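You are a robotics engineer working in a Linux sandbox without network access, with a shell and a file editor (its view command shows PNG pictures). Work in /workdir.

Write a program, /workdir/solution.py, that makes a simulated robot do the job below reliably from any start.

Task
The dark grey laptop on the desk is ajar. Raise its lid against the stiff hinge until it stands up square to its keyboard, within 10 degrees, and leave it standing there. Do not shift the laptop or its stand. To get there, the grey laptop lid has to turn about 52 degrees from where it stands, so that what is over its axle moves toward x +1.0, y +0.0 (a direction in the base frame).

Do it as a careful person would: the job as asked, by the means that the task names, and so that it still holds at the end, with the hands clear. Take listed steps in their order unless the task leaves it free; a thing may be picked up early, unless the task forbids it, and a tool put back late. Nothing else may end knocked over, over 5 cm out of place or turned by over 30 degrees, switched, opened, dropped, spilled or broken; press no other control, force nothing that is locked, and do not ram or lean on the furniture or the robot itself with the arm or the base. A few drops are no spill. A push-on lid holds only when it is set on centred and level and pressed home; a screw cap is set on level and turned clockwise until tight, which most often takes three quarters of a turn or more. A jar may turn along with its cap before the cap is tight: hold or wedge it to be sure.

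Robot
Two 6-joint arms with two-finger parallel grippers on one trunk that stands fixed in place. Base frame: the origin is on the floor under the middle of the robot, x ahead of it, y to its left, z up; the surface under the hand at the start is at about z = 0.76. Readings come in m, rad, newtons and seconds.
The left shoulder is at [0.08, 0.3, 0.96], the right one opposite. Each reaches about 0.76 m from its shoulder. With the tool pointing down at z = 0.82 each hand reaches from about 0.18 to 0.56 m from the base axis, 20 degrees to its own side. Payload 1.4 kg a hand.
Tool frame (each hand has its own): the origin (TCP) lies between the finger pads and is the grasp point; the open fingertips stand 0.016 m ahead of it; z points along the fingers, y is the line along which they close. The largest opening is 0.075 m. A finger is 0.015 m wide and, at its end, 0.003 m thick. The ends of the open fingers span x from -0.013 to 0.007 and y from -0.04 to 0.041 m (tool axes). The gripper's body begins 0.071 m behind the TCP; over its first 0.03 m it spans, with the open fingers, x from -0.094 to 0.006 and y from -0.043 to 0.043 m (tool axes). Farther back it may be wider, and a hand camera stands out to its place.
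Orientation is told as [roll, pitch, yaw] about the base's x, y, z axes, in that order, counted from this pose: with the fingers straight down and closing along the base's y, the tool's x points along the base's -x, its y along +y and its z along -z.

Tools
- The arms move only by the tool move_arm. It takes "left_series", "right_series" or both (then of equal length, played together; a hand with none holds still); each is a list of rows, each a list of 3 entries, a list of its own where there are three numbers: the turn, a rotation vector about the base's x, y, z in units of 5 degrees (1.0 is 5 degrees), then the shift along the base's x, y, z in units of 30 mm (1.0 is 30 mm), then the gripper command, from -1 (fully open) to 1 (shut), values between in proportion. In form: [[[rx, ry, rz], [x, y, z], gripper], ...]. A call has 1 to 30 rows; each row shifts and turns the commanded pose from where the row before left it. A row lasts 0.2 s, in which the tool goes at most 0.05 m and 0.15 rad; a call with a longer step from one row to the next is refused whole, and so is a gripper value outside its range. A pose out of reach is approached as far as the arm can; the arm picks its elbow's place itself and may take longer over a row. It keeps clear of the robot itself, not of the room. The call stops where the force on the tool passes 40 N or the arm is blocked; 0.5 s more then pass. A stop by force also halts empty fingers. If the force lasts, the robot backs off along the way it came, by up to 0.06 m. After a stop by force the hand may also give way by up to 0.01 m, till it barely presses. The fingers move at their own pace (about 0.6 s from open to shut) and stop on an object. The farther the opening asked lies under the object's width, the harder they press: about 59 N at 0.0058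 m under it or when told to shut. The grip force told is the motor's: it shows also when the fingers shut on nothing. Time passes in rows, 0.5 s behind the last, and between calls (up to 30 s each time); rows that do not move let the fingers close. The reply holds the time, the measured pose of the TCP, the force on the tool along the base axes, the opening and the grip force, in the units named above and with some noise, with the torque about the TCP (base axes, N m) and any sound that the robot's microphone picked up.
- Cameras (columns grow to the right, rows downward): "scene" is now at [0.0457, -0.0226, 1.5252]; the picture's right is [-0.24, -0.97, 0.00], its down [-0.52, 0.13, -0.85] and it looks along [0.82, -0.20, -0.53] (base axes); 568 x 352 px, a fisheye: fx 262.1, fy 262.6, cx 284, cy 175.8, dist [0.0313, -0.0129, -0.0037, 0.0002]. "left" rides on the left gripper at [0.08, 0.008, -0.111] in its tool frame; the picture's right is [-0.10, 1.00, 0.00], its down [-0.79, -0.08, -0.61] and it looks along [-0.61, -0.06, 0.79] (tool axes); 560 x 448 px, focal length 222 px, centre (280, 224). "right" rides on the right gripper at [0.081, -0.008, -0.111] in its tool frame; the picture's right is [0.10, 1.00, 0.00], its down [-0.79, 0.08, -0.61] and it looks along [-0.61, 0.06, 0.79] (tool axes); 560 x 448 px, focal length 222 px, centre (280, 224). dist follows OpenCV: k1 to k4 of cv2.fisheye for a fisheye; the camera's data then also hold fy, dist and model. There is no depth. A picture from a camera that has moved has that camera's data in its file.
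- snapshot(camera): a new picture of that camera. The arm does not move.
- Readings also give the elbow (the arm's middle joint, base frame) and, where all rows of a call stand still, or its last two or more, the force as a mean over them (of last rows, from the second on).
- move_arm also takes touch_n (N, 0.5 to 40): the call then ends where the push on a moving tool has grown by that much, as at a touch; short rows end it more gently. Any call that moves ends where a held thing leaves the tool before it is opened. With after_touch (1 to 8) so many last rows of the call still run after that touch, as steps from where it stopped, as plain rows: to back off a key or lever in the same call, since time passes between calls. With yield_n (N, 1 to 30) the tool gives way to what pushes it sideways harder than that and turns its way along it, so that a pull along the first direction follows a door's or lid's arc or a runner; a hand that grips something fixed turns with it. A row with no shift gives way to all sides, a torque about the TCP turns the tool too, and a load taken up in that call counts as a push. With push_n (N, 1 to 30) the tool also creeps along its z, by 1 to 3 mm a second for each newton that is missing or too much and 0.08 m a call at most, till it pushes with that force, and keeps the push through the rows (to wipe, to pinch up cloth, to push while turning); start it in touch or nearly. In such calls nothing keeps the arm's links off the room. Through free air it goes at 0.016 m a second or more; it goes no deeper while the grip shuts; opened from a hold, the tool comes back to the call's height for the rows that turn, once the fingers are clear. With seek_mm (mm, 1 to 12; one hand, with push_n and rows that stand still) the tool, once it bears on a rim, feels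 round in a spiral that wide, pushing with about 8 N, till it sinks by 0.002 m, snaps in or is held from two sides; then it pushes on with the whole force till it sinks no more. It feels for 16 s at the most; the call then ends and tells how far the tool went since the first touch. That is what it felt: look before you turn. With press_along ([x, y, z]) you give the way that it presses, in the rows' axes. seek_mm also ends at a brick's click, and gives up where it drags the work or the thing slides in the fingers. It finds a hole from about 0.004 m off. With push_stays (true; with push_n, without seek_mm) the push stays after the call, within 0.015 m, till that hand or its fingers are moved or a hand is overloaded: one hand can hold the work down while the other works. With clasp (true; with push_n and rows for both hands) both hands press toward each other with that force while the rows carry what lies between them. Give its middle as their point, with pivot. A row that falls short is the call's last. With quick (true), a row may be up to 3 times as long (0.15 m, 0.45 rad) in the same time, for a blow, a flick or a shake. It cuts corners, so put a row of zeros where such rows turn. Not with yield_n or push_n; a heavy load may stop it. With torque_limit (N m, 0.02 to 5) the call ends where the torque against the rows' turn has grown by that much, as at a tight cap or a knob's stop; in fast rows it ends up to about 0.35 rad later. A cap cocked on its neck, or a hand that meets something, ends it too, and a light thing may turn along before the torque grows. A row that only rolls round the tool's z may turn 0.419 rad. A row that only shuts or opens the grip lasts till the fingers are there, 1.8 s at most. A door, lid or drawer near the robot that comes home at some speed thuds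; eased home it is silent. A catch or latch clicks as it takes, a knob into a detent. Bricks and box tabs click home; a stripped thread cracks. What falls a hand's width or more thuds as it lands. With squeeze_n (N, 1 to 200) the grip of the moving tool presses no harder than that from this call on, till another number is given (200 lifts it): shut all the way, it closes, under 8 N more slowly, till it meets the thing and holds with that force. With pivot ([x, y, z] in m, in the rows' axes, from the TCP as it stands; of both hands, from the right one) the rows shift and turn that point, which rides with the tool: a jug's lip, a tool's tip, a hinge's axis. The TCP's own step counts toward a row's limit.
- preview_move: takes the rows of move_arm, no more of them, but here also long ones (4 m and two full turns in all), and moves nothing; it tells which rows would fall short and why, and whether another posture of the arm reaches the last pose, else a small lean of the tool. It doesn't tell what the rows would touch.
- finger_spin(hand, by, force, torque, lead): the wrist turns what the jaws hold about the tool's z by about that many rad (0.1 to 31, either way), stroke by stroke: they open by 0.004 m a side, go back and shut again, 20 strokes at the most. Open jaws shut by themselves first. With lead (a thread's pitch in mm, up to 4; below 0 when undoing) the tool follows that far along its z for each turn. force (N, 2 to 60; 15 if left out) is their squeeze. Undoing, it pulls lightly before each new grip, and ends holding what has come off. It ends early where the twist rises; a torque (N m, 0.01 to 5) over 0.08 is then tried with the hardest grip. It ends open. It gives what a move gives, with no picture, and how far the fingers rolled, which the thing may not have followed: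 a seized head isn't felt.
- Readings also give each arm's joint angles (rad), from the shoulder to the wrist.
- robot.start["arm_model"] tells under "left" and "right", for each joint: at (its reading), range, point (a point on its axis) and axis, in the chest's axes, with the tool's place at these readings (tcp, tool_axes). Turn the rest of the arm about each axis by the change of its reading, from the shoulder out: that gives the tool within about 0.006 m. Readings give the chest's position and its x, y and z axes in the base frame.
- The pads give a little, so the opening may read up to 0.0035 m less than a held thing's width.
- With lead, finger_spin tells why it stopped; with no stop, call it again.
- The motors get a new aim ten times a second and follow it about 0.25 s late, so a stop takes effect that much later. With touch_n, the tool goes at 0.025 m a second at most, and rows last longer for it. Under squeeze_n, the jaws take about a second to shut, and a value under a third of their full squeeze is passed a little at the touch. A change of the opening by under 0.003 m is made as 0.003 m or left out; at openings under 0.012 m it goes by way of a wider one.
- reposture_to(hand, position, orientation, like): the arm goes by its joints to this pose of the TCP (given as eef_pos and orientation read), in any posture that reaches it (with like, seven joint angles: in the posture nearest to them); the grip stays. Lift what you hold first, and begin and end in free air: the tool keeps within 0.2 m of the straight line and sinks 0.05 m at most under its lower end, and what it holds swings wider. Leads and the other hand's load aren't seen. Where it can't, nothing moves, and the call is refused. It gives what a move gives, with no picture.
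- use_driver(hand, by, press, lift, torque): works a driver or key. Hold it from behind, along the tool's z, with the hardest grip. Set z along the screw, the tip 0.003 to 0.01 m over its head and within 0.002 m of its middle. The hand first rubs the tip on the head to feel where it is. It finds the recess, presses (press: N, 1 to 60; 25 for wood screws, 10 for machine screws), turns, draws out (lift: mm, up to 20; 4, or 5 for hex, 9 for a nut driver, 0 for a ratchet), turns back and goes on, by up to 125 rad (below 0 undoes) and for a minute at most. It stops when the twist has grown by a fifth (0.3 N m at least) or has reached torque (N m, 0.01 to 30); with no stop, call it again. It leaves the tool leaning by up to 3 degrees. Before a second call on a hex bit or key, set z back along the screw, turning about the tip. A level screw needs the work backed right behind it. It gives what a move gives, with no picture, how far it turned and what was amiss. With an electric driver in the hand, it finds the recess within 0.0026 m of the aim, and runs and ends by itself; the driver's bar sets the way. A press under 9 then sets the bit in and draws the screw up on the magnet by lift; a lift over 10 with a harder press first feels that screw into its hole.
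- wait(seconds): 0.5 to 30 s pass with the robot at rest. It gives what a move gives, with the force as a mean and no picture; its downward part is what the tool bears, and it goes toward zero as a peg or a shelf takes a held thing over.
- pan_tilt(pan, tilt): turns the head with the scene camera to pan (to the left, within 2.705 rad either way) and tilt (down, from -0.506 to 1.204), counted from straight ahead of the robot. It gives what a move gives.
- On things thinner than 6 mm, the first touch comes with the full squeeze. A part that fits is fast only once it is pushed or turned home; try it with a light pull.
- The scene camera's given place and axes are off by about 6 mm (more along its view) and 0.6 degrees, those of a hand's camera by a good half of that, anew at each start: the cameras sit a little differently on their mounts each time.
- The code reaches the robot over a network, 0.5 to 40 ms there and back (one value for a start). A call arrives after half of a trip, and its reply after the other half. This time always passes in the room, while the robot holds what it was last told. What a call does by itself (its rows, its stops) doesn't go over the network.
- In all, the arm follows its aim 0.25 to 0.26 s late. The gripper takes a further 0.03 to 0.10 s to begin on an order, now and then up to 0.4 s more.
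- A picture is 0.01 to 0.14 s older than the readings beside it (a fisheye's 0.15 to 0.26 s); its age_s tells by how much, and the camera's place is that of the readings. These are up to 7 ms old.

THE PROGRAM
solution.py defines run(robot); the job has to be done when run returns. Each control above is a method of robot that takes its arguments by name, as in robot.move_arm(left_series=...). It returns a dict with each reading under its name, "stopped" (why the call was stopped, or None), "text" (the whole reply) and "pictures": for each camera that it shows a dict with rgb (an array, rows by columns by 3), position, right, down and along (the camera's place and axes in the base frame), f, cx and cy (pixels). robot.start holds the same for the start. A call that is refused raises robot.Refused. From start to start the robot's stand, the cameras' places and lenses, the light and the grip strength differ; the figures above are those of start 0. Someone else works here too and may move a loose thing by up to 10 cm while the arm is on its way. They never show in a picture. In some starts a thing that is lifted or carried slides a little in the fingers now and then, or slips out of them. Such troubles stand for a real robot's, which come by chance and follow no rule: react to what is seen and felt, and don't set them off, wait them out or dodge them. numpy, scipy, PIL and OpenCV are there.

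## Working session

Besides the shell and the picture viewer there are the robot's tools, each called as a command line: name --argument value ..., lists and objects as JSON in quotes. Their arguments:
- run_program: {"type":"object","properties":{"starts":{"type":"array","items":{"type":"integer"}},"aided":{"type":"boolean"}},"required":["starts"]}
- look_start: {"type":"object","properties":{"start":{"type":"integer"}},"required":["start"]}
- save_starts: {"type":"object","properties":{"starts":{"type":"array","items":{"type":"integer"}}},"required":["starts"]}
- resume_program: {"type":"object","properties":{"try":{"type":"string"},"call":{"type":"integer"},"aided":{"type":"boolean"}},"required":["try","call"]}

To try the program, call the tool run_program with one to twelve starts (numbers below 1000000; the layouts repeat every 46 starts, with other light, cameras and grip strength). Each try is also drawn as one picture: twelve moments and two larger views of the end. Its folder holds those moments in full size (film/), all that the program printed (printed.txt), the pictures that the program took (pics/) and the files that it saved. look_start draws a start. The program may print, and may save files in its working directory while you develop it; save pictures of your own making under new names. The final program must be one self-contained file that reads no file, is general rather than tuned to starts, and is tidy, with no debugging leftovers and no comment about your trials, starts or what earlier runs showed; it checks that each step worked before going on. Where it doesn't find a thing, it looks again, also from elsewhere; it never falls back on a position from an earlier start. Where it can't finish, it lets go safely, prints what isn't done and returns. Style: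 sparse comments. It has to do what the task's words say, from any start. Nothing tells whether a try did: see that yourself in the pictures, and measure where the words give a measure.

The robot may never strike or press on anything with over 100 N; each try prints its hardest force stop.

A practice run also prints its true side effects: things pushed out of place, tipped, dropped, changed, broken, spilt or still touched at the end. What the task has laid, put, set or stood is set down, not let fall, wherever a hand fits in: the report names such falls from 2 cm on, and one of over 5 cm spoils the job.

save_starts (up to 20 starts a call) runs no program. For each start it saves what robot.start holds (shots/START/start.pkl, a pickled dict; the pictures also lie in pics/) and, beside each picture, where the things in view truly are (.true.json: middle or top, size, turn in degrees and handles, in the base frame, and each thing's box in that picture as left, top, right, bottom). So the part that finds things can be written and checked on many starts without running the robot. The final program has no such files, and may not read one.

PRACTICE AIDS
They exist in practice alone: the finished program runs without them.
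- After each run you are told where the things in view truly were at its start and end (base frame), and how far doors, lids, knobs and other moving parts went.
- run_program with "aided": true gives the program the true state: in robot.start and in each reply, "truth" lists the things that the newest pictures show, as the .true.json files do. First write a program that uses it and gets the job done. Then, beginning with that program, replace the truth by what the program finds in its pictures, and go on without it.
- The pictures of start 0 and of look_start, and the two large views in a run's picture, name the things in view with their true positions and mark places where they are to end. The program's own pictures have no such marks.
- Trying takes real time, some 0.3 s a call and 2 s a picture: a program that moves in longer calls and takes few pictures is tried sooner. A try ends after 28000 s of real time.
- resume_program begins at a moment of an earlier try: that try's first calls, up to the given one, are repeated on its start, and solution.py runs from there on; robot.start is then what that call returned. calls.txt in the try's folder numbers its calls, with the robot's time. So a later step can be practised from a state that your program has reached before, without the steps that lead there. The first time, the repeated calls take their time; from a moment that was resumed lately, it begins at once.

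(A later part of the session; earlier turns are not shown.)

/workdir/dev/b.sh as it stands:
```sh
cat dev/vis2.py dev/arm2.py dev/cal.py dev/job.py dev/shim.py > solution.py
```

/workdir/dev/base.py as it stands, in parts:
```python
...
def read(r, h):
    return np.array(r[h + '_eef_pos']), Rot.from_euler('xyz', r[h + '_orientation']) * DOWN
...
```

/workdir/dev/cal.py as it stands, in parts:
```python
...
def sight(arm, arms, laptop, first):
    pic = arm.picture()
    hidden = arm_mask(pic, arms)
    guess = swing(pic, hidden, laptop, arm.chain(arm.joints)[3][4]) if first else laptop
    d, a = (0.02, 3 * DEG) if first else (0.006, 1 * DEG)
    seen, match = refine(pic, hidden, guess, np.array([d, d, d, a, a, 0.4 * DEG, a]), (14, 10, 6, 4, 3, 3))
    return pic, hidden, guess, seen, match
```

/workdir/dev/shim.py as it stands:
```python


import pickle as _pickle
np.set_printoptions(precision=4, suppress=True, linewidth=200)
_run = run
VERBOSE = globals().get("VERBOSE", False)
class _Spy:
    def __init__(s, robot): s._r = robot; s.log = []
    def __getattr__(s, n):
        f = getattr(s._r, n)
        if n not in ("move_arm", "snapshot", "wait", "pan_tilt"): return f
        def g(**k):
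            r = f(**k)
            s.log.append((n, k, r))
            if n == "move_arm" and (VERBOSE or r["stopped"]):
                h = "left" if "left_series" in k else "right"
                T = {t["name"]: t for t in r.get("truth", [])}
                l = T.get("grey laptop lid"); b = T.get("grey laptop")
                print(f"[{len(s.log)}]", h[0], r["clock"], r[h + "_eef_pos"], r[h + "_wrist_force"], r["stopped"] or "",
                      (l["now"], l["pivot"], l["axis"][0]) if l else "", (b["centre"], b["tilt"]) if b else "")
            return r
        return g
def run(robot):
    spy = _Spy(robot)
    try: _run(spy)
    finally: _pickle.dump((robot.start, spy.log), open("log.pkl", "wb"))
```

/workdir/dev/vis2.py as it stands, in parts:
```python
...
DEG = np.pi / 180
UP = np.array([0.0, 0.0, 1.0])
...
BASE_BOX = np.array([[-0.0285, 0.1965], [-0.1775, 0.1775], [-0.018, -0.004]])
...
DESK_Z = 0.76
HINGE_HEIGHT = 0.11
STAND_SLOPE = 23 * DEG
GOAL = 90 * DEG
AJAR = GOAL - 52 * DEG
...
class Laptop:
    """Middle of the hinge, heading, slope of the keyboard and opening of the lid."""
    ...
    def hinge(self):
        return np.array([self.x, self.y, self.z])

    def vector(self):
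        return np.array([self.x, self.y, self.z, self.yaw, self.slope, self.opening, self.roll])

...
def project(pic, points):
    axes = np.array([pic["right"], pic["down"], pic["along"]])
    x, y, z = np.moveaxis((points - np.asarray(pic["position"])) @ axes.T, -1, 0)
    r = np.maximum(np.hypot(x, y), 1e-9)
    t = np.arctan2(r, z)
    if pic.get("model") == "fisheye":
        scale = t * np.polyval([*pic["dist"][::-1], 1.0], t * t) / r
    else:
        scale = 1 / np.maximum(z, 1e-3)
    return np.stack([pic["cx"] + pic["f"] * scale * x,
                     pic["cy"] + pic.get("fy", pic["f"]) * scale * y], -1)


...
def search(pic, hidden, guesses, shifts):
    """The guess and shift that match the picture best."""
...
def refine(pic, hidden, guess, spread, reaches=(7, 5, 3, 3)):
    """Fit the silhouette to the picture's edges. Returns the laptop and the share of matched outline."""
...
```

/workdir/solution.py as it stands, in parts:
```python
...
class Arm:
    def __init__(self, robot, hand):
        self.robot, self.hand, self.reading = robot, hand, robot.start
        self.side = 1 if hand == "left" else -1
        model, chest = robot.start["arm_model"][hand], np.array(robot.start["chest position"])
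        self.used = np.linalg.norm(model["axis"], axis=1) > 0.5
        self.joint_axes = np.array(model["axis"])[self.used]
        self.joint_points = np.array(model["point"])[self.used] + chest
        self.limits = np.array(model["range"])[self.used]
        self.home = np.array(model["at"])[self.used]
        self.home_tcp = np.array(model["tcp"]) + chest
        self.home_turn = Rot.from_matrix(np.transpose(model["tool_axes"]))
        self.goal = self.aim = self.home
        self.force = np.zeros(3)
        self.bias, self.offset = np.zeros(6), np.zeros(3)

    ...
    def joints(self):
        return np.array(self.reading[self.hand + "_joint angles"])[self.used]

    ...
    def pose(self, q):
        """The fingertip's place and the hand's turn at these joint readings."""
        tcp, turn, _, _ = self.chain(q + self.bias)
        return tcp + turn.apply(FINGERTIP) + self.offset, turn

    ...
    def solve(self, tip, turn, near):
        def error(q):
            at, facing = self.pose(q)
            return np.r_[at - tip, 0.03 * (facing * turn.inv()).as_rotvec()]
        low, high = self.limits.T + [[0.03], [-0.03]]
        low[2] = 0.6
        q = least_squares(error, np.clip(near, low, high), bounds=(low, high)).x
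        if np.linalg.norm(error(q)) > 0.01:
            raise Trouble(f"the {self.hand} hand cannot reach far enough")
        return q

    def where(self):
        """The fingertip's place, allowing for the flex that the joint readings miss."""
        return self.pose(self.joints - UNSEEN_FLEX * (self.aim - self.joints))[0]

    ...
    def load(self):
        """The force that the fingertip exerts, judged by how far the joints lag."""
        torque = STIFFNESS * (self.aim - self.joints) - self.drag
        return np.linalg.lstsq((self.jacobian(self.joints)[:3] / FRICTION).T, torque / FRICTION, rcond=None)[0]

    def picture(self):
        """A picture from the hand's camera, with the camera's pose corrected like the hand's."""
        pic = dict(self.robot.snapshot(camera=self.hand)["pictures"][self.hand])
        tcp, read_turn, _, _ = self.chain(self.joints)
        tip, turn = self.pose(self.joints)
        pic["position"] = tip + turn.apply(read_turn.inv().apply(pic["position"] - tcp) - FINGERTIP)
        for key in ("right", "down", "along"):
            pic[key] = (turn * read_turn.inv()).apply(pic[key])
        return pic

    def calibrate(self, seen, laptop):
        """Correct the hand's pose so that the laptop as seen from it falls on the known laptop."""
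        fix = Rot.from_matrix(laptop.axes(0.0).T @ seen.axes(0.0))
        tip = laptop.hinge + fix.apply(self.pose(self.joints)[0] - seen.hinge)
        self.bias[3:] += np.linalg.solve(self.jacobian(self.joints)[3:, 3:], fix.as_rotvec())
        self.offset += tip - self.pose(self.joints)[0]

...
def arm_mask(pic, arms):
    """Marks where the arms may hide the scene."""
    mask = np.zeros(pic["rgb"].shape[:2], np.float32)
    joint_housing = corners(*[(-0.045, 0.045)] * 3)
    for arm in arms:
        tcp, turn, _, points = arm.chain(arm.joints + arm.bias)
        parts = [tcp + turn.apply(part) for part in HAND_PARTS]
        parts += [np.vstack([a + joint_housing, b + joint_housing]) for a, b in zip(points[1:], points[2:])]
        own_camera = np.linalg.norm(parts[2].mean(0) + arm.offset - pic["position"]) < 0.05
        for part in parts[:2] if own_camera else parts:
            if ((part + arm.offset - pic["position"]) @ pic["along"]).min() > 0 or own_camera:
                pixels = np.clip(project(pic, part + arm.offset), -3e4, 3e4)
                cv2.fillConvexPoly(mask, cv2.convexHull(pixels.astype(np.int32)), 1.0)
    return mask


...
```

```bash
cd /workdir && cat > dev/arm3.py <<'E'


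# Joint springs (N m/rad) and dry friction (N m), shoulder to wrist.
STIFFNESS = np.array([80.0, 80.0, 80.0, 10.0, 10.0, 10.0])
FRICTION = np.array([0.3, 0.8, 0.6, 0.1, 0.05, 0.05])
UNSEEN_FLEX = 0.05
RESTING_LAG = 0.21
SHUT = 1.0
FINGERTIP = np.array([0.0, 0.0, 0.016])
NO_FORCE = np.zeros(3)

# Joint angles to be reached, those aimed at to get there, the fingertip's force and the friction torques.
Command = namedtuple("Command", "goal aim force drag")


class Trouble(Exception):
    pass


class Arm:
    def __init__(self, rig, hand):
        self.rig, self.hand = rig, hand
        self.side = 1 if hand == "left" else -1
        model, chest = rig.reading["arm_model"][hand], np.array(rig.reading["chest position"])
        self.used = np.linalg.norm(model["axis"], axis=1) > 0.5
        self.joint_axes = np.array(model["axis"])[self.used]
        self.joint_points = np.array(model["point"])[self.used] + chest
        self.limits = np.array(model["range"])[self.used]
        self.home = np.array(model["at"])[self.used]
        self.home_tcp = np.array(model["tcp"]) + chest
        self.home_turn = Rot.from_matrix(np.transpose(model["tool_axes"]))
        self.bias, self.offset = np.zeros(6), np.zeros(3)
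        self.slacken()

    @property
    def joints(self):
        return np.array(self.rig.reading[self.hand + "_joint angles"])[self.used]

    def slacken(self):
        self.command = Command(self.joints, self.joints, NO_FORCE, np.zeros(6))

    def chain(self, q):
        turn, shift, axes, points = Rot.identity(), np.zeros(3), [], []
        for axis, point, angle in zip(self.joint_axes, self.joint_points, q - self.home):
            axes.append(turn.apply(axis))
            points.append(turn.apply(point) + shift)
            turn = turn * Rot.from_rotvec(axis * angle)
            shift = points[-1] - turn.apply(point)
        return turn.apply(self.home_tcp) + shift, turn * self.home_turn, np.array(axes), np.array(points)

    def pose(self, q):
        """The fingertip's place and the hand's turn at these joint readings."""
        tcp, turn, _, _ = self.chain(q + self.bias)
        return tcp + turn.apply(FINGERTIP) + self.offset, turn

    def jacobian(self, q):
        tcp, turn, axes, points = self.chain(q + self.bias)
        return np.hstack([np.cross(axes, tcp + turn.apply(FINGERTIP) - points), axes]).T

    def solve(self, tip, turn, near):
        def error(q):
            at, heading = self.pose(q)
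            return np.r_[at - tip, 0.03 * (heading * turn.inv()).as_rotvec()]
        low, high = self.limits.T + [[0.03], [-0.03]]
        low[2] = 0.6
        q = least_squares(error, np.clip(near, low, high), bounds=(low, high)).x
        if np.linalg.norm(error(q)) > 0.01:
            raise Trouble(f"the {self.hand} hand cannot reach far enough")
        return q

    def where(self):
        """The fingertip's place, allowing for the flex that the joint readings miss."""
        return self.pose(self.joints - UNSEEN_FLEX * (self.command.aim - self.joints))[0]

    def load(self):
        """The force that the fingertip exerts, judged by how far the joints lag."""
        torque = STIFFNESS * (self.command.aim - self.joints) - self.command.drag
        return np.linalg.lstsq((self.jacobian(self.joints)[:3] / FRICTION).T, torque / FRICTION, rcond=None)[0]

    def picture(self):
        """A picture from the hand's camera, with the camera's pose corrected like the hand's."""
        pic = dict(self.rig.robot.snapshot(camera=self.hand)["pictures"][self.hand])
        tcp, read_turn, _, _ = self.chain(self.joints)
        tip, turn = self.pose(self.joints)
        pic["position"] = tip + turn.apply(read_turn.inv().apply(pic["position"] - tcp) - FINGERTIP)
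        for key in ("right", "down", "along"):
            pic[key] = (turn * read_turn.inv()).apply(pic[key])
        return pic

    def calibrate(self, seen, laptop):
        """Correct the hand's pose so that the laptop as seen from it falls on the known laptop."""
        fix = Rot.from_matrix(laptop.axes(0.0).T @ seen.axes(0.0))
        tip = laptop.hinge + fix.apply(self.pose(self.joints)[0] - seen.hinge)
        self.bias[3:] += np.linalg.solve(self.jacobian(self.joints)[3:, 3:], fix.as_rotvec())
        self.offset += tip - self.pose(self.joints)[0]

    def bend(self, q, force):
        return self.jacobian(q)[:3].T @ force / STIFFNESS

    def resting(self, force):
        """As much of this force as the arm can keep up between strokes."""
        q = self.command.goal
        lag = np.linalg.norm(self.chain(q + self.bend(q, force))[0] - self.chain(q)[0])
        return force * min(1.0, RESTING_LAG / lag)

    def plan(self, path):
        """Commands for (tip, turn, force) waypoints, aiming beyond each by what the joints will yield."""
        commands = [self.command]
        for tip, turn, force in path:
            last = commands[-1]
            goal = self.solve(tip, turn, last.goal)
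            motion = goal - last.goal + UNSEEN_FLEX * self.bend(goal, force - last.force)
            largest = np.abs(motion).max()
            drag = FRICTION * np.tanh(4 * motion / largest) if largest > 1e-4 else last.drag
            aim = goal + (1 + UNSEEN_FLEX) * self.bend(goal, force) + drag / STIFFNESS
            commands.append(Command(goal, aim, force, drag))
        return commands

    def steps(self, commands):
        """The turn and shift of the aim from each command to the next."""
        poses = [self.chain(command.aim)[:2] for command in commands]
        return np.array([[(turn_b * turn_a.inv()).as_rotvec(), b - a]
                         for (a, turn_a), (b, turn_b) in zip(poses, poses[1:])])

    def move(self, tip, turn=None, force=NO_FORCE, pace=0.02):
        at, heading = self.pose(self.command.goal)
        shift, more = tip - at, force - self.command.force
        spin = np.zeros(3) if turn is None else (turn * heading.inv()).as_rotvec()
        n = 1 + int(max(np.linalg.norm(shift) / pace, np.linalg.norm(spin) / 0.12, np.linalg.norm(more) / 2.0))
        self.rig.follow({self: [(at + s * shift, Rot.from_rotvec(s * spin) * heading, self.command.force + s * more)
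                                for s in np.arange(1, n + 1) / n]})


class Rig:
    def __init__(self, robot):
        self.robot, self.reading = robot, robot.start
        self.arms = [Arm(self, "left"), Arm(self, "right")]

    def follow(self, paths):
        """Take one arm or both, in step, through their waypoints."""
        plans = {arm: arm.plan(path) for arm, path in paths.items()}
        steps = np.array([arm.steps(plan) for arm, plan in plans.items()])
        counts = 1 + (np.linalg.norm(steps, axis=-1) / [0.14, 0.045]).max((0, 2)).astype(int)
        rows = np.repeat(steps / counts[:, None, None] / [[5 * DEG], [0.03]], counts, axis=1)
        for first in range(0, counts.sum(), 30):
            self.reading = self.robot.move_arm(**{
                arm.hand + "_series": [[*row, SHUT] for row in series[first:first + 30].tolist()]
                for arm, series in zip(plans, rows)})
            if self.reading["stopped"]:
                for arm in self.arms:
                    arm.slacken()
                raise Trouble(self.reading["stopped"])
        for arm, plan in plans.items():
            arm.command = plan[-1]


def facing(yaw, pitch, roll):
    return Rot.from_euler("ZYZ", [yaw, 90 * DEG + pitch, roll])


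def corners(*spans):
    return np.array(list(product(*spans)))


HAND_PARTS = [np.vstack([corners((-0.012, 0.009), (-0.007, 0.007), [0.019]),
                         corners((-0.055, 0.016), (-0.031, 0.031), (-0.07, -0.055))]),
              corners((-0.094, 0.0), (-0.056, 0.056), (-0.16, -0.066)),
              corners((0.0, 0.11), (-0.03, 0.03), (-0.17, -0.1))]


def arm_mask(pic, arms):
    """Marks where the arms may hide the scene."""
    mask = np.zeros(pic["rgb"].shape[:2], np.float32)
    joint_housing = corners(*[(-0.045, 0.045)] * 3)
    for arm in arms:
        tcp, turn, _, points = arm.chain(arm.joints + arm.bias)
        parts = [tcp + turn.apply(part) for part in HAND_PARTS]
        parts += [np.vstack([a + joint_housing, b + joint_housing]) for a, b in zip(points[1:], points[2:])]
        own_camera = np.linalg.norm(parts[2].mean(0) + arm.offset - pic["position"]) < 0.05
        for part in parts[:2] if own_camera else parts:
            if ((part + arm.offset - pic["position"]) @ pic["along"]).min() > 0 or own_camera:
                pixels = np.clip(project(pic, part + arm.offset), -3e4, 3e4)
                cv2.fillConvexPoly(mask, cv2.convexHull(pixels.astype(np.int32)), 1.0)
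    return mask
E
sed -i '1i from collections import namedtuple' dev/vis2.py
cat > dev/job3.py <<'E'


LIP_ACROSS, FRONT_EDGE = 0.095, BASE_BOX[0, 1]
LIFT_RADIUS, LIFT_ACROSS = 0.178, 0.04
MAX_PUSH = 27.0


def locate(rig, known=None):
    for pan, tilt in ((0.0, 0.72), (0.3, 0.6), (-0.3, 0.6), (0.0, 0.45)):
        rig.robot.pan_tilt(pan=pan, tilt=tilt)
        rig.robot.wait(seconds=0.5)
        pic = rig.robot.snapshot(camera="scene")["pictures"]["scene"]
        hidden = arm_mask(pic, rig.arms)
        if known is None:
            guesses = [Laptop(0.8, 0.0, DESK_Z + HINGE_HEIGHT, yaw * DEG, STAND_SLOPE, AJAR + more * DEG)
                       for yaw in range(-24, 25, 8) for more in (-15, 0, 15)]
            shifts = corners(np.arange(-0.2, 0.2, 0.015), np.arange(-0.45, 0.45, 0.015), [0.0])
        else:
            guesses = [replace(known, yaw=known.yaw + yaw * DEG, opening=opening * DEG)
                       for yaw in (-8, 0, 8) for opening in range(20, 106, 5)]
            shifts = corners(np.arange(-0.12, 0.121, 0.01), np.arange(-0.12, 0.121, 0.01), [0.0])
        spread = np.array([0.03, 0.03, 0.008, 8 * DEG, 1 * DEG, 15 * DEG, 0.7 * DEG])
        laptop, match = refine(pic, hidden, search(pic, hidden, guesses, shifts), spread)
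        print("scene", laptop.hinge.round(3), (laptop.vector()[3:] / DEG).round(1), round(match, 2))  #D
        if match > 0.5:
            return laptop
    raise Trouble("the laptop was not found")


def look(arm, laptop, first):
    _, _, _, seen, match = sight(arm, arm.rig.arms, laptop, first)
    before = arm.where()
    arm.calibrate(seen, laptop)
    print("look", arm.hand, (arm.bias[3:] / DEG).round(1), (arm.offset * 1e3).round(), ((arm.where() - before) * 1e3).round(), round(match, 2))  #D


def holding_force(laptop, push):
    """Presses the laptop down and pulls its stand against the push on the lid."""
    away = np.array([np.cos(laptop.yaw), np.sin(laptop.yaw), 0.0])
    return -np.clip(1.25 * np.linalg.norm(push), 17.0, 27.0) * UP - (3.0 + 0.35 * push @ away) * away


def hold_down(arm, laptop):
    across = arm.side * LIP_ACROSS
    spot = laptop.point(0.0, FRONT_EDGE - 0.016, across, -0.001)
    turn = facing(laptop.yaw - arm.side * 55 * DEG, 38 * DEG, -arm.side * 112 * DEG)
    arm.move(spot + [-0.13, arm.side * 0.09, 0.13], facing(laptop.yaw - arm.side * 25 * DEG, 29 * DEG, -arm.side * 90 * DEG))
    arm.move(spot + [-0.06, arm.side * 0.07, 0.04])
    look(arm, laptop, False)
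    arm.move(spot + [-0.05, arm.side * 0.02, 0.015], turn)
    arm.move(spot + 0.008 * UP, pace=0.01)
    arm.move(spot, force=-3 * UP, pace=0.003)
    local = lambda: (laptop.axes(0.0) @ (arm.where() - laptop.hinge) * 1e3).round(1)
    print("touch", local())  #D
    arm.move(spot, force=-9 * UP)
    for along in np.arange(FRONT_EDGE - 0.012, FRONT_EDGE + 0.012, 0.003):
        arm.move(laptop.point(0.0, along, across, -0.001), force=-9 * UP)
        print("  %.0f" % (along * 1e3), local(), arm.load().round(1), arm.rig.reading[arm.hand + "_wrist_force"][0])  #D
        if -arm.load()[0] > 2.2:
            break
    seat = laptop.point(0.0, local()[0] / 1e3, across, -0.001)
    arm.move(seat, force=holding_force(laptop, NO_FORCE))
    print("press", local(), arm.load().round(1))  #D
    arm.rig.robot.snapshot(camera=arm.hand)  #D
    return seat, turn


def raise_lid(arm, holder, seat, laptop):
    across = -arm.side * LIFT_ACROSS

    def pose(opening):
        pitch = np.interp(opening, [AJAR, GOAL], [4 * DEG, -8 * DEG])
        return (laptop.point(opening, LIFT_RADIUS, across),
                facing(laptop.yaw - arm.side * 25 * DEG, pitch, -arm.side * 100 * DEG))

    def polar():
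        along, _, up = laptop.axes(0.0) @ (arm.where() - laptop.hinge)
        return np.hypot(along, up), np.arctan2(up, along)

    spot, turn = pose(laptop.opening)
    normal = laptop.axes(laptop.opening)[2]
    arm.move(spot - 0.025 * normal + [-0.06, arm.side * 0.12, 0], turn)
    look(arm, laptop, False)
    arm.move(spot - 0.022 * normal + [-0.04, arm.side * 0.02, 0], turn)
    arm.move(spot - 0.022 * normal, pace=0.01)
    arm.move(spot - 0.005 * normal, force=3 * normal, pace=0.004)
    push = 4.0
    radius, angle = polar()
    print("touch %.0f %.1f" % (radius * 1e3, angle / DEG))  #D
    for _ in range(90):
        target = min(angle + 3 * DEG, GOAL)
        along, _, normal = laptop.axes(target)
        force = push * (normal - np.clip(0.05 + 15 * (radius - LIFT_RADIUS), -0.2, 0.3) * along)
        hold = holding_force(laptop, force)
        arm.rig.follow({arm: [(*pose(target), f) for f in [force] * 3 + [arm.resting(force)]],
                        holder: [(*seat, f) for f in [hold] * 3 + [holder.resting(hold)]]})
        radius, angle = polar()
        T = {t["name"]: t for t in arm.rig.reading.get("truth", [])}.get("grey laptop lid")  #D
        print("%.1f r%.0f a%.1f" % (push, radius * 1e3, angle / DEG), *([T["now"], T["pivot"][0]] if T else []), "h%.0f/%.0f" % tuple(laptop.axes(0.0)[:2] @ (holder.where() - laptop.hinge) * 1e3), end="; ")  #D
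        if abs(radius - LIFT_RADIUS) > 0.025:
            raise Trouble("the finger slipped on the lid")
        if np.linalg.norm(holder.where() - seat[0]) > 0.012:
            raise Trouble("the laptop is no longer held")
        if angle > GOAL - 2 * DEG:
            return
        push += np.clip(0.25 * (target - angle) / DEG, -2.0, 0.75)
        if push > MAX_PUSH:
            break
    raise Trouble("the lid does not yield")


def run(robot):
    rig = Rig(robot)
    left, right = rig.arms
    laptop = locate(rig)
    lifter, holder = (left, right) if laptop.y > 0 else (right, left)
    view = lambda arm: (laptop.hinge + [-0.31, arm.side * 0.16, 0.08], facing(laptop.yaw - arm.side * 20 * DEG, 35 * DEG, 0))
    for arm in rig.arms:
        arm.move(arm.where() + 0.06 * UP)
        arm.move(*view(arm))
    for arm in rig.arms:
        look(arm, laptop, True)
    try:
        raise_lid(lifter, holder, hold_down(holder, laptop), laptop)
    except Trouble as e:
        print("TROUBLE", e)
    robot.snapshot(camera=lifter.hand); robot.snapshot(camera=holder.hand)  #D
    rig.follow({arm: [(arm.where(), arm.pose(arm.command.goal)[1], arm.command.force * s) for s in (0.8, 0.6, 0.4, 0.2, 0.0)] for arm in rig.arms})
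    lifter.move(lifter.where() + [-0.03, 0, -0.012], pace=0.01)
    lifter.move(np.array([0.5, lifter.side * 0.28, 1.0]))
    holder.move(holder.where() + 0.012 * UP)
    holder.move(holder.where() + [-0.1, 0, 0.04])
    holder.move(np.array([0.5, holder.side * 0.28, 0.95]), view(holder)[1])
    locate(rig, laptop)
E
echo 'cat dev/vis2.py dev/arm3.py dev/cal.py dev/job3.py dev/shim.py > solution.py' > dev/b.sh; sh dev/b.sh; python3 -c "import solution"
```

```text
(no output)
```

run_program --starts '[3]' --aided true

```text
start 3: the program ran to its end; ended at 78 s after 61 calls; force stops 0; side effects: none; picture: runs/021_start3/film.png
truly, at the start (base frame, m): grey laptop lid middle [0.718, 0.044, 0.898], turned to 38.0 degrees (shut 0.0, open 100.0); mouse pad middle [0.578, -0.278, 0.762], turned -98.0 degrees; computer mouse middle [0.615, -0.317, 0.781], turned -100.0 degrees; fineliner pen middle [0.671, 0.398, 0.841], turned -145.0 degrees; fineliner pen middle [0.666, 0.414, 0.844], turned 179.0 degrees; fineliner pen middle [0.685, 0.386, 0.85], turned -109.0 degrees; fineliner pen middle [0.671, 0.432, 0.847], turned 143.0 degrees; fineliner pen middle [0.686, 0.443, 0.85], turned 107.0 degrees; fineliner pen middle [0.719, 0.396, 0.85], turned -37.0 degrees; fineliner pen middle [0.704, 0.441, 0.841], turned 71.0 degrees; fineliner pen middle [0.725, 0.414, 0.847], turned -1.0 degrees; fineliner pen middle [0.719, 0.431, 0.844], turned 35.0 degrees; notepad middle [0.782, 0.29, 0.763], turned -96.0 degrees; grey laptop middle [0.738, 0.043, 0.827], turned -92.0 degrees; laptop stand middle [0.728, 0.044, 0.809], turned -92.0 degrees; laptop charging plug middle [0.831, 0.188, 0.882], turned -92.0 degrees
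truly, at the end (base frame, m): grey laptop lid middle [0.718, 0.044, 0.901], turned to 40.0 degrees (shut 0.0, open 100.0); mouse pad middle [0.578, -0.278, 0.762], turned -98.0 degrees; computer mouse middle [0.615, -0.317, 0.781], turned -100.0 degrees; fineliner pen middle [0.671, 0.398, 0.841], turned -145.0 degrees; fineliner pen middle [0.685, 0.386, 0.85], turned -109.0 degrees; fineliner pen middle [0.666, 0.414, 0.844], turned 179.0 degrees; fineliner pen middle [0.671, 0.432, 0.847], turned 143.0 degrees; fineliner pen middle [0.703, 0.387, 0.841], turned -73.0 degrees; fineliner pen middle [0.686, 0.443, 0.85], turned 107.0 degrees; fineliner pen middle [0.719, 0.396, 0.85], turned -37.0 degrees; fineliner pen middle [0.704, 0.441, 0.841], turned 71.0 degrees; fineliner pen middle [0.725, 0.414, 0.847], turned -1.0 degrees; fineliner pen middle [0.719, 0.431, 0.844], turned 35.0 degrees; pen cup middle [0.695, 0.414, 0.807], turned -90.0 degrees; grey laptop power key middle [0.79, -0.112, 0.859], slid to -0.0 (shut 0.0, open 0.002); notepad middle [0.782, 0.29, 0.763], turned -96.0 degrees
truly, parts that move: grey laptop lid turns from 0 (shut) to 100 (open) degrees: 38 at the start, 37.5 to 40.1 on the way, 40 at the end; grey laptop power key slides from 0 (shut) to 2 (open) mm: -0 at the start, -0 to -0 on the way, -0 at the end
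scene [0.834 0.044 0.869] [-1.9 22.6 37.7  0.2] 0.93
look left [ 2.6  1.  -5.2] [26.  0. -0.] [20.  8. -9.] 0.76
look right [ 1.4 -0.7  2.5] [22. -5. -1.] [16. -3. -6.] 0.79
look right [ 1.4 -0.7  2.4] [24. -2. -2.] [ 2.  3. -1.] 0.98
touch [180.3 -96.7   0.9]
  184 [179.8 -98.    0.7] [  0.    0.8 -10.1] 4.7
  188 [180.2 -97.2   1.4] [-0.8  0.1 -9.4] 6.1
  190 [182.2 -96.6   1.2] [-1.  -0.1 -9.3] 8.1
  194 [184.  -97.4   1.7] [-0.9  0.1 -9.4] 6.1
  196 [186.2 -98.    1.2] [-1.2  0.  -9.3] 5.5
  200 [188.9 -99.2   0.8] [-1.2  0.2 -9.2] 5.4
  202 [190.  -99.6   1.4] [-1.   0.5 -9.4] 8.2
  206 [192.4 -99.5   1.3] [-1.2  0.4 -9.1] 3.9
  209 [ 195.  -100.1    1. ] [-1.   0.6 -9.3] 4.3
press [199.  -99.4  -0.5] [ -2.    1.5 -16.8]
look left [ 2.9  0.7 -5.5] [29. -0. -2.] [ 2. -1. -3.] 0.81
touch 178 36.5
4.0 r177 a36.2 37.6 0.81 h200/-99; 4.8 r177 a36.1 37.6 0.81 h201/-99; 5.5 r177 a36.4 37.6 0.81 h201/-100; 6.2 r177 a36.8 37.6 0.81 h201/-100; 6.8 r177 a36.5 37.7 0.81 h201/-100; 7.6 r177 a36.3 37.7 0.81 h201/-100; 8.3 r177 a36.6 37.7 0.81 h202/-99; 9.0 r177 a36.4 37.8 0.81 h202/-99; 9.8 r177 a36.6 37.8 0.81 h202/-99; 10.5 r177 a36.8 37.9 0.81 h203/-98; 11.2 r177 a37.1 37.9 0.81 h203/-98; 11.8 r177 a37.1 38.0 0.811 h203/-98; 12.6 r177 a37.0 38.1 0.811 h203/-94; 13.3 r177 a37.1 38.1 0.811 h203/-94; 14.0 r177 a37.4 38.2 0.811 h203/-94; 14.7 r176 a38.0 38.7 0.811 h203/-94; 15.3 r175 a39.0 39.4 0.812 h204/-93; [50] l 63.1 [0.6227, 0.0184, 0.9337] [-4.9, 2.1, -0.7] stopped in row 4 (left hand): the arm was blocked (hand on something outside); the commanded pose is now the measured one (40.1, [0.81, 0.04, 0.87], 0.04) ([0.737, 0.043, 0.827], 23)
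TROUBLE stopped in row 4 (left hand): the arm was blocked (hand on something outside); the commanded pose is now the measured one
scene [0.833 0.043 0.869] [-2.2 22.5 39.5  0.4] 0.91
```

```bash
cd /workdir && cat > dev/lag2.py <<'E'
import sys,pickle,types,numpy as np
exec(open('/workdir/dev/vis2.py').read()+open('/workdir/dev/arm3.py').read())
np.set_printoptions(precision=3,suppress=True,linewidth=200)
def calls(d):
    S,L=pickle.load(open(d+'/log.pkl','rb')); rig=Rig(types.SimpleNamespace(start=S))
    cmd={a.hand:a.chain(a.joints)[:2] for a in rig.arms}; qs={a.hand:a.joints for a in rig.arms}
    for i,(n,k,r) in enumerate(L):
        if n!='move_arm': continue
        before={a.hand:a.joints for a in rig.arms}; rig.reading=r; o={}
        for a in rig.arms:
            h=a.hand; p,t=cmd[h]; q=before[h] if r['stopped'] else a.joints; m,mt=a.chain(q)[:2]; lags=[]
            for w,s,g in k.get(h+'_series',[]):
                p=p+np.array(s)*.03; t=Rot.from_rotvec(np.array(w)*5*DEG)*t; lags.append(np.linalg.norm(p-m))
            if lags:
                f=lambda q:np.r_[a.chain(q)[0]-p,.1*(a.chain(q)[1]*t.inv()).as_rotvec()]
                qs[h]=least_squares(f,qs[h]).x
                o[h]=dict(lags=np.array(lags),rot=(t*mt.inv()).magnitude(),aim=qs[h],dq=qs[h]-q,res=np.linalg.norm(f(qs[h])))
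            cmd[h]=a.chain(a.joints)[:2] if r['stopped'] else (p,t)
            if r['stopped']: qs[h]=a.joints
        yield i+1,k,r,o
if __name__=='__main__':
    for d in sys.argv[2:]:
        C=list(calls(d))
        for j,(i,k,r,o) in enumerate(C):
            if any(c[2]['stopped'] for c in C[j:j+int(sys.argv[1])]):
                for h,v in o.items(): print(d[-10:],i,r['clock'],h[0],v['lags'][-6:],'rot %.3f'%v['rot'],'dq',v['dq'].round(2),'aim',v['aim'].round(2),'STOP '+r['stopped'][8:32] if r['stopped'] else '')
E
python3 dev/lag2.py 3 runs/021_start3; python3 dev/lag2.py 7 runs/020_start3; grep -l blocked runs/*/printed.txt
```

```text
021_start3 48 60.0 l [0.197 0.197 0.197 0.197] rot 0.563 dq [-0.01 -0.13 -0.1  -0.33  0.04  0.05] aim [ 0.35  0.77  1.69 -1.46  1.52  1.9 ] 
021_start3 48 60.0 r [0.195 0.195 0.195 0.195] rot 0.561 dq [ 0.02  0.15  0.1   0.32  0.14 -0.07] aim [0.23 1.25 1.39 0.33 1.17 1.34] 
021_start3 49 61.3 l [0.202 0.202 0.202 0.202] rot 0.578 dq [-0.01 -0.14 -0.1  -0.34  0.04  0.06] aim [ 0.35  0.76  1.68 -1.47  1.52  1.91] 
021_start3 49 61.3 r [0.201 0.201 0.201 0.201] rot 0.584 dq [ 0.02  0.16  0.1   0.33  0.15 -0.07] aim [0.23 1.26 1.39 0.34 1.17 1.34] 
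021_start3 50 63.1 l [0.211 0.211 0.211 0.211] rot 0.601 dq [-0.02 -0.14 -0.11 -0.35  0.04  0.06] aim [ 0.35  0.76  1.67 -1.48  1.52  1.91] STOP in row 4 (left hand): th
021_start3 50 63.1 r [0.207 0.207 0.207 0.207] rot 0.603 dq [ 0.02  0.17  0.1   0.34  0.16 -0.07] aim [0.23 1.27 1.39 0.35 1.18 1.34] STOP in row 4 (left hand): th
020_start3 56 62.5 l [0.211 0.206 0.206 0.188] rot 0.531 dq [-0.03 -0.13 -0.08 -0.31  0.07  0.05] aim [ 0.36  0.77  1.63 -1.43  1.56  1.9 ] 
020_start3 57 63.2 r [0.21] rot 0.620 dq [ 0.03  0.15  0.1   0.4   0.01 -0.07] aim [ 0.24  1.25  1.66 -0.28  1.02  0.89] 
020_start3 58 64.2 l [0.207 0.204] rot 0.568 dq [-0.03 -0.14 -0.1  -0.32  0.09  0.05] aim [ 0.35  0.76  1.59 -1.42  1.58  1.9 ] 
020_start3 59 65.5 l [0.21  0.208 0.208 0.196] rot 0.550 dq [-0.03 -0.13 -0.09 -0.32  0.09  0.05] aim [ 0.35  0.77  1.58 -1.4   1.57  1.9 ] 
020_start3 60 66.8 l [0.209 0.209 0.209 0.196] rot 0.549 dq [-0.03 -0.13 -0.1  -0.31  0.09  0.05] aim [ 0.35  0.77  1.56 -1.39  1.58  1.9 ] 
020_start3 61 68.1 l [0.205 0.206 0.206 0.199] rot 0.558 dq [-0.04 -0.13 -0.1  -0.32  0.1   0.05] aim [ 0.34  0.77  1.54 -1.38  1.59  1.9 ] 
020_start3 62 69.6 l [0.205 0.207] rot 0.570 dq [-0.04 -0.13 -0.13 -0.3   0.11  0.05] aim [ 0.33  0.77  1.51 -1.36  1.6   1.91] STOP in row 2 (left hand): th
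runs/008_start1/printed.txt
runs/012_start3/printed.txt
runs/013_start1/printed.txt
runs/014_start1/printed.txt
runs/020_start3/printed.txt
runs/021_start3/printed.txt
```

```bash
cd /workdir && ls runs/021_start3/pics/*.png; python3 - <<'E'
import cv2,glob,numpy as np
f=sorted(glob.glob('/workdir/runs/021_start3/pics/*right.png'))[-2:]
ims=[]
for p in f:
    im=cv2.imread(p); im=(255*(im/255)**.55).astype(np.uint8)
    ims.append(cv2.resize(im[130:270,210:350],None,fx=4,fy=4,interpolation=cv2.INTER_CUBIC))
cv2.imwrite('/tmp/m.png',np.hstack(ims))
E
```

```text
runs/021_start3/pics/000_left.png
runs/021_start3/pics/000_right.png
runs/021_start3/pics/000_scene.png
runs/021_start3/pics/003_scene.png
runs/021_start3/pics/009_left.png
runs/021_start3/pics/010_right.png
runs/021_start3/pics/014_right.png
runs/021_start3/pics/031_right.png
runs/021_start3/pics/034_left.png
runs/021_start3/pics/061_left.png
runs/021_start3/pics/062_right.png
runs/021_start3/pics/074_scene.png
```

View /tmp/m.png

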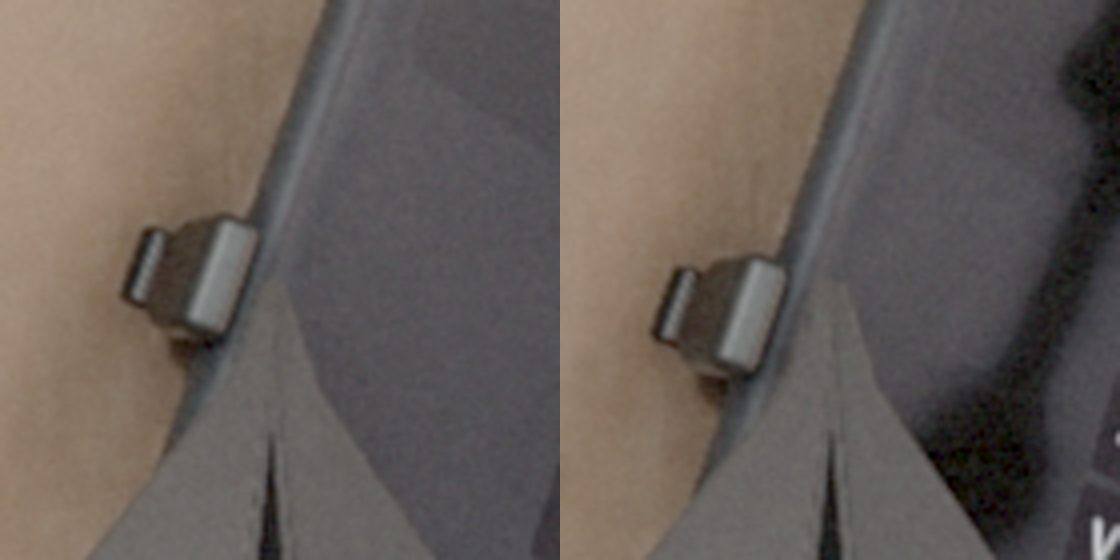

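```bash
cd /workdir && python3 dev/lag2.py 3 runs/012_start3 runs/013_start1 runs/014_start1 2>&1 | cut -c1-210; python3 - <<'E'
__name__='x'
exec(open('/workdir/dev/lag2.py').read())
for d in('012_start3','013_start1','014_start1','020_start3','021_start3'):
    C=list(calls('/workdir/runs/'+d))
    for j,(i,k,r,o) in enumerate(C):
        if r['stopped']:
            for c in C[j-2:j+1]:
                print(d,c[0],c[2]['clock'],{h:len(c[1][h+'_series']) for h in c[3]},[(c[2][h+'_wrist_force'],c[2][h+'_ft_torque']) for h in('left','right')])
E
```

```text
012_start3 33 36.9 l [0.218] rot 0.677 dq [ 0.   -0.13 -0.1  -0.45  0.    0.06] aim [ 0.36  0.64  1.81 -1.62  1.64  1.64] 
012_start3 34 37.6 l [0.228] rot 0.712 dq [ 0.   -0.13 -0.1  -0.47  0.    0.06] aim [ 0.36  0.63  1.8  -1.65  1.64  1.65] 
012_start3 35 39.8 l [0.242 0.248 0.255 0.26  0.265 0.269] rot 0.771 dq [-0.01 -0.18 -0.17 -0.42  0.01  0.06] aim [ 0.35  0.59  1.73 -1.59  1.65  1.64] STOP in row 6 (left hand): th
013_start1 38 50.1 l [0.2 0.2 0.2 0.2 0.2 0.2] rot 0.614 dq [-0.01  0.04  0.14  0.42 -0.05  0.06] aim [ 0.46  1.15  1.54 -0.11  1.49 -1.54] 
013_start1 39 52.4 r [0.024 0.02  0.015 0.011 0.008 0.006] rot 0.010 dq [ 0.   -0.02  0.01  0.    0.01 -0.  ] aim [ 0.49  0.63  2.41 -1.51  1.83  1.56] 
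013_start1 40 56.4 l [0.202 0.202 0.202 0.202 0.202 0.202] rot 0.644 dq [-0.01  0.02  0.17  0.45 -0.05  0.07] aim [ 0.46  1.15  1.54 -0.11  1.49 -1.54] STOP in row 15 (left hand): t
014_start1 15 25.5 r [0.002 0.001 0.002 0.002 0.003 0.004] rot 0.005 dq [-0.   -0.02  0.    0.01  0.    0.  ] aim [ 0.36  0.54  2.44 -1.45  1.71  1.56] 
014_start1 16 26.2 l [0.229] rot 0.637 dq [-0.    0.15  0.1   0.38 -0.03  0.07] aim [ 0.46  1.18  1.56 -0.03  1.49 -1.52] 
014_start1 17 27.5 l [0.242] rot 0.676 dq [-0.    0.16  0.1   0.41 -0.03  0.07] aim [ 0.46  1.19  1.57 -0.01  1.49 -1.52] STOP in row 1 (left hand): th
012_start3 33 36.9 {'left': 1} [([1.0, -1.2, -18.3], [0.04, 0.29, -0.03]), ([-5.5, -0.3, 19.7], [0.12, -0.07, 0.03])]
012_start3 34 37.6 {'left': 1} [([2.3, -0.9, -19.4], [0.06, 0.22, -0.05]), ([-5.9, -1.1, 19.4], [0.09, -0.09, -0.05])]
012_start3 35 39.8 {'left': 6} [([-4.9, 1.6, 0.3], [-0.01, -0.01, -0.03]), ([-4.4, -1.0, 2.2], [-0.07, 0.06, -0.04])]
013_start1 38 50.1 {'left': 15} [([-7.8, 2.9, 21.4], [0.0, -0.03, 0.09]), ([2.7, 0.4, -3.0], [0.0, 0.07, 0.04])]
013_start1 39 52.4 {'right': 8} [([-8.3, 2.7, 21.9], [0.01, 0.01, -0.02]), ([1.9, 0.4, -3.6], [0.04, 0.05, 0.06])]
013_start1 40 56.4 {'left': 15} [([-8.0, 2.4, 7.2], [0.0, -0.34, 0.09]), ([1.6, -0.6, -0.5], [0.03, -0.04, 0.04])]
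014_start1 15 25.5 {'right': 11} [([-3.7, 1.0, 19.3], [-0.03, -0.12, 0.02]), ([0.9, 0.2, -3.0], [0.03, -0.06, 0.05])]
014_start1 16 26.2 {'left': 1} [([-6.5, 2.2, 21.1], [-0.08, -0.27, -0.04]), ([1.0, -0.3, -2.4], [0.01, -0.05, 0.0])]
014_start1 17 27.5 {'left': 1} [([-6.7, 3.1, 4.3], [0.0, -0.1, 0.02]), ([-0.1, 0.0, 0.2], [0.0, -0.03, -0.01])]
020_start3 60 66.8 {'left': 4} [([-10.1, 0.4, -13.1], [0.18, 0.39, -0.04]), ([7.4, 0.4, 18.2], [0.09, -0.16, -0.11])]
020_start3 61 68.1 {'left': 4} [([-5.0, -2.6, -15.6], [0.19, 0.38, -0.16]), ([8.0, -1.1, 18.1], [0.15, -0.18, -0.06])]
020_start3 62 69.6 {'left': 2} [([-4.9, 1.1, -1.6], [-0.07, 0.06, 0.01]), ([-5.6, -1.2, 2.5], [0.01, -0.1, -0.06])]
021_start3 48 60.0 {'left': 4, 'right': 4} [([-5.4, 0.8, -16.4], [0.2, 0.44, -0.01]), ([4.1, -1.3, 20.0], [0.18, -0.21, 0.02])]
021_start3 49 61.3 {'left': 4, 'right': 4} [([-3.5, -0.1, -18.3], [0.24, 0.35, -0.06]), ([6.5, -0.5, 20.4], [0.24, -0.14, 0.09])]
021_start3 50 63.1 {'left': 4, 'right': 4} [([-4.9, 2.1, -0.7], [-0.22, 0.19, 0.13]), ([-6.4, -1.8, 2.3], [-0.01, -0.07, 0.05])]
```

```bash
cd /workdir && python3 - <<'E'
import re
a=open('dev/arm3.py').read()
a=a.replace('RESTING_LAG = 0.21\n','')
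i=a.index('    def resting('); j=a.index('    def plan(')
a=a[:i]+a[j:]
open('dev/arm3.py','w').write(a)
s=open('dev/job3.py').read()
s=s.replace('MAX_PUSH = 27.0','RESTING_PUSH, MAX_PUSH = 12.0, 27.0')
s=s.replace('17.0, 27.0) * UP','15.0, 27.0) * UP')
i=s.index('    arm.move(spot, force=-9 * UP)'); j=s.index('    arm.move(seat, force=holding')
s=s[:i]+'''    seat = laptop.point(0.0, FRONT_EDGE, across, -0.001)
    for share in (0.3, 0.6, 0.6):
        arm.move(seat, force=-share * 15 * UP + [-share * 5, 0, 0], pace=0.003)
        print("probe", local(), arm.load().round(1), arm.rig.reading[arm.hand + "_wrist_force"])  #D
'''+s[j:]
i=s.index('        hold = holding_force'); j=s.index('        radius, angle = polar()\n        T')
s=s[:i]+'''        stroke = [force] * 4 + [force * min(1.0, RESTING_PUSH / push)]
        arm.rig.follow({arm: [(*pose(target), f) for f in stroke],
                        holder: [(*seat, holding_force(laptop, f)) for f in stroke]})
'''+s[j:]
s=s.replace("angle + 3 * DEG, GOAL","angle + 2.5 * DEG, GOAL").replace("0.25 * (target - angle) / DEG, -2.0, 0.75","0.35 * (target - angle) / DEG, -2.0, 0.8").replace("seat[0]) > 0.012","seat[0]) > 0.018")
open('dev/job3.py','w').write(s)
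E
sh dev/b.sh; python3 -c "import solution"
```

```text
(no output)
```

run_program --starts '[3]' --aided true

```text
start 3: the program ran to its end; ended at 92 s after 60 calls; force stops 0; side effects: none; picture: runs/022_start3/film.png
truly, at the start (base frame, m): grey laptop lid middle [0.718, 0.044, 0.898], turned to 38.0 degrees (shut 0.0, open 100.0); mouse pad middle [0.578, -0.278, 0.762], turned -98.0 degrees; computer mouse middle [0.615, -0.317, 0.781], turned -100.0 degrees; fineliner pen middle [0.671, 0.398, 0.841], turned -145.0 degrees; fineliner pen middle [0.666, 0.414, 0.844], turned 179.0 degrees; fineliner pen middle [0.685, 0.386, 0.85], turned -109.0 degrees; fineliner pen middle [0.671, 0.432, 0.847], turned 143.0 degrees; fineliner pen middle [0.686, 0.443, 0.85], turned 107.0 degrees; fineliner pen middle [0.719, 0.396, 0.85], turned -37.0 degrees; fineliner pen middle [0.704, 0.441, 0.841], turned 71.0 degrees; fineliner pen middle [0.725, 0.414, 0.847], turned -1.0 degrees; fineliner pen middle [0.719, 0.431, 0.844], turned 35.0 degrees; notepad middle [0.782, 0.29, 0.763], turned -96.0 degrees; grey laptop middle [0.738, 0.043, 0.827], turned -92.0 degrees; laptop stand middle [0.728, 0.044, 0.809], turned -92.0 degrees; laptop charging plug middle [0.831, 0.188, 0.882], turned -92.0 degrees
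truly, at the end (base frame, m): grey laptop lid middle [0.711, 0.088, 0.894], turned to 34.7 degrees (shut 0.0, open 100.0); mouse pad middle [0.578, -0.278, 0.762], turned -98.0 degrees; computer mouse middle [0.615, -0.317, 0.781], turned -100.0 degrees; fineliner pen middle [0.671, 0.398, 0.841], turned -145.0 degrees; fineliner pen middle [0.685, 0.386, 0.85], turned -109.0 degrees; fineliner pen middle [0.666, 0.414, 0.844], turned 179.0 degrees; fineliner pen middle [0.671, 0.432, 0.847], turned 143.0 degrees; fineliner pen middle [0.703, 0.387, 0.841], turned -73.0 degrees; fineliner pen middle [0.686, 0.443, 0.85], turned 107.0 degrees; fineliner pen middle [0.719, 0.396, 0.85], turned -37.0 degrees; fineliner pen middle [0.704, 0.441, 0.841], turned 71.0 degrees; fineliner pen middle [0.725, 0.414, 0.847], turned -1.0 degrees; fineliner pen middle [0.719, 0.431, 0.844], turned 35.0 degrees; pen cup middle [0.695, 0.414, 0.807], turned -90.0 degrees; grey laptop middle [0.732, 0.086, 0.829], turned -89.0 degrees; laptop charging plug middle [0.817, 0.236, 0.88], turned -89.0 degrees
truly, parts that move: grey laptop lid turns from 0 (shut) to 100 (open) degrees: 38 at the start, 34.7 to 46.7 on the way, 34.7 at the end; grey laptop power key slides from 0 (shut) to 2 (open) mm: -0 at the start, -0 to -0 on the way, -0 at the end
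scene [0.834 0.044 0.869] [-1.9 22.5 37.6  0.2] 0.87
look left [ 2.7  1.  -5.1] [27.  0.  0.] [20.  8. -8.] 0.76
look right [ 1.5 -0.7  2.5] [22. -5. -1.] [16. -3. -5.] 0.8
look right [ 1.5 -0.7  2.4] [24. -2. -2.] [ 2.  3. -1.] 0.98
touch [179.8 -97.9   1.7]
probe [190.7 -97.2   1.1] [-1.8  0.5 -5.5] [6.3, -0.9, 3.5]
probe [197.9 -96.8   0.4] [ -1.9   1.2 -10.2] [4.9, -0.6, 10.2]
probe [198.1 -96.8   0.3] [ -1.9   1.2 -10.2] [3.4, -0.3, 10.9]
press [200.1 -96.5   0. ] [ -1.7   1.4 -15.7]
look left [ 2.9  0.7 -5.3] [29. -0. -2.] [ 2. -1. -3.] 0.84
touch 178 36.2
4.0 r177 a36.1 37.7 0.81 h201/-96; 4.8 r177 a36.1 37.7 0.81 h203/-96; 5.6 r177 a36.5 37.7 0.81 h204/-94; 6.3 r177 a36.4 37.7 0.81 h203/-94; 7.1 r177 a36.3 37.8 0.81 h203/-94; 7.9 r177 a36.4 37.8 0.81 h203/-94; 8.7 r177 a36.4 37.9 0.81 h203/-94; 9.5 r177 a36.7 37.9 0.81 h203/-94; 10.3 r177 a36.7 38.0 0.81 h203/-94; 11.1 r177 a36.7 38.0 0.81 h203/-94; 11.9 r177 a36.9 38.1 0.81 h203/-94; 12.7 r177 a36.4 38.2 0.81 h202/-93; 13.5 r177 a36.8 38.2 0.81 h202/-94; 14.2 r175 a38.2 39.0 0.811 h202/-93; 14.6 r175 a38.5 39.3 0.812 h202/-94; 15.4 r175 a38.6 39.5 0.812 h201/-94; 16.2 r175 a39.1 39.7 0.812 h202/-94; 16.9 r174 a41.2 41.3 0.813 h201/-95; 17.0 r174 a41.9 42.2 0.813 h201/-94; 17.7 r176 a48.9 44.0 0.818 h205/-96; 16.1 r174 a51.2 44.2 0.823 h205/-96; 16.1 r172 a53.2 44.7 0.826 h205/-96; 16.3 r173 a56.0 46.7 0.828 h206/-96; 16.2 r295 a82.8 34.8 0.805 h211/-95; TROUBLE the finger slipped on the lid
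scene [0.83  0.092 0.869] [ 1.5 22.4 34.4 -0.3] 0.9
```

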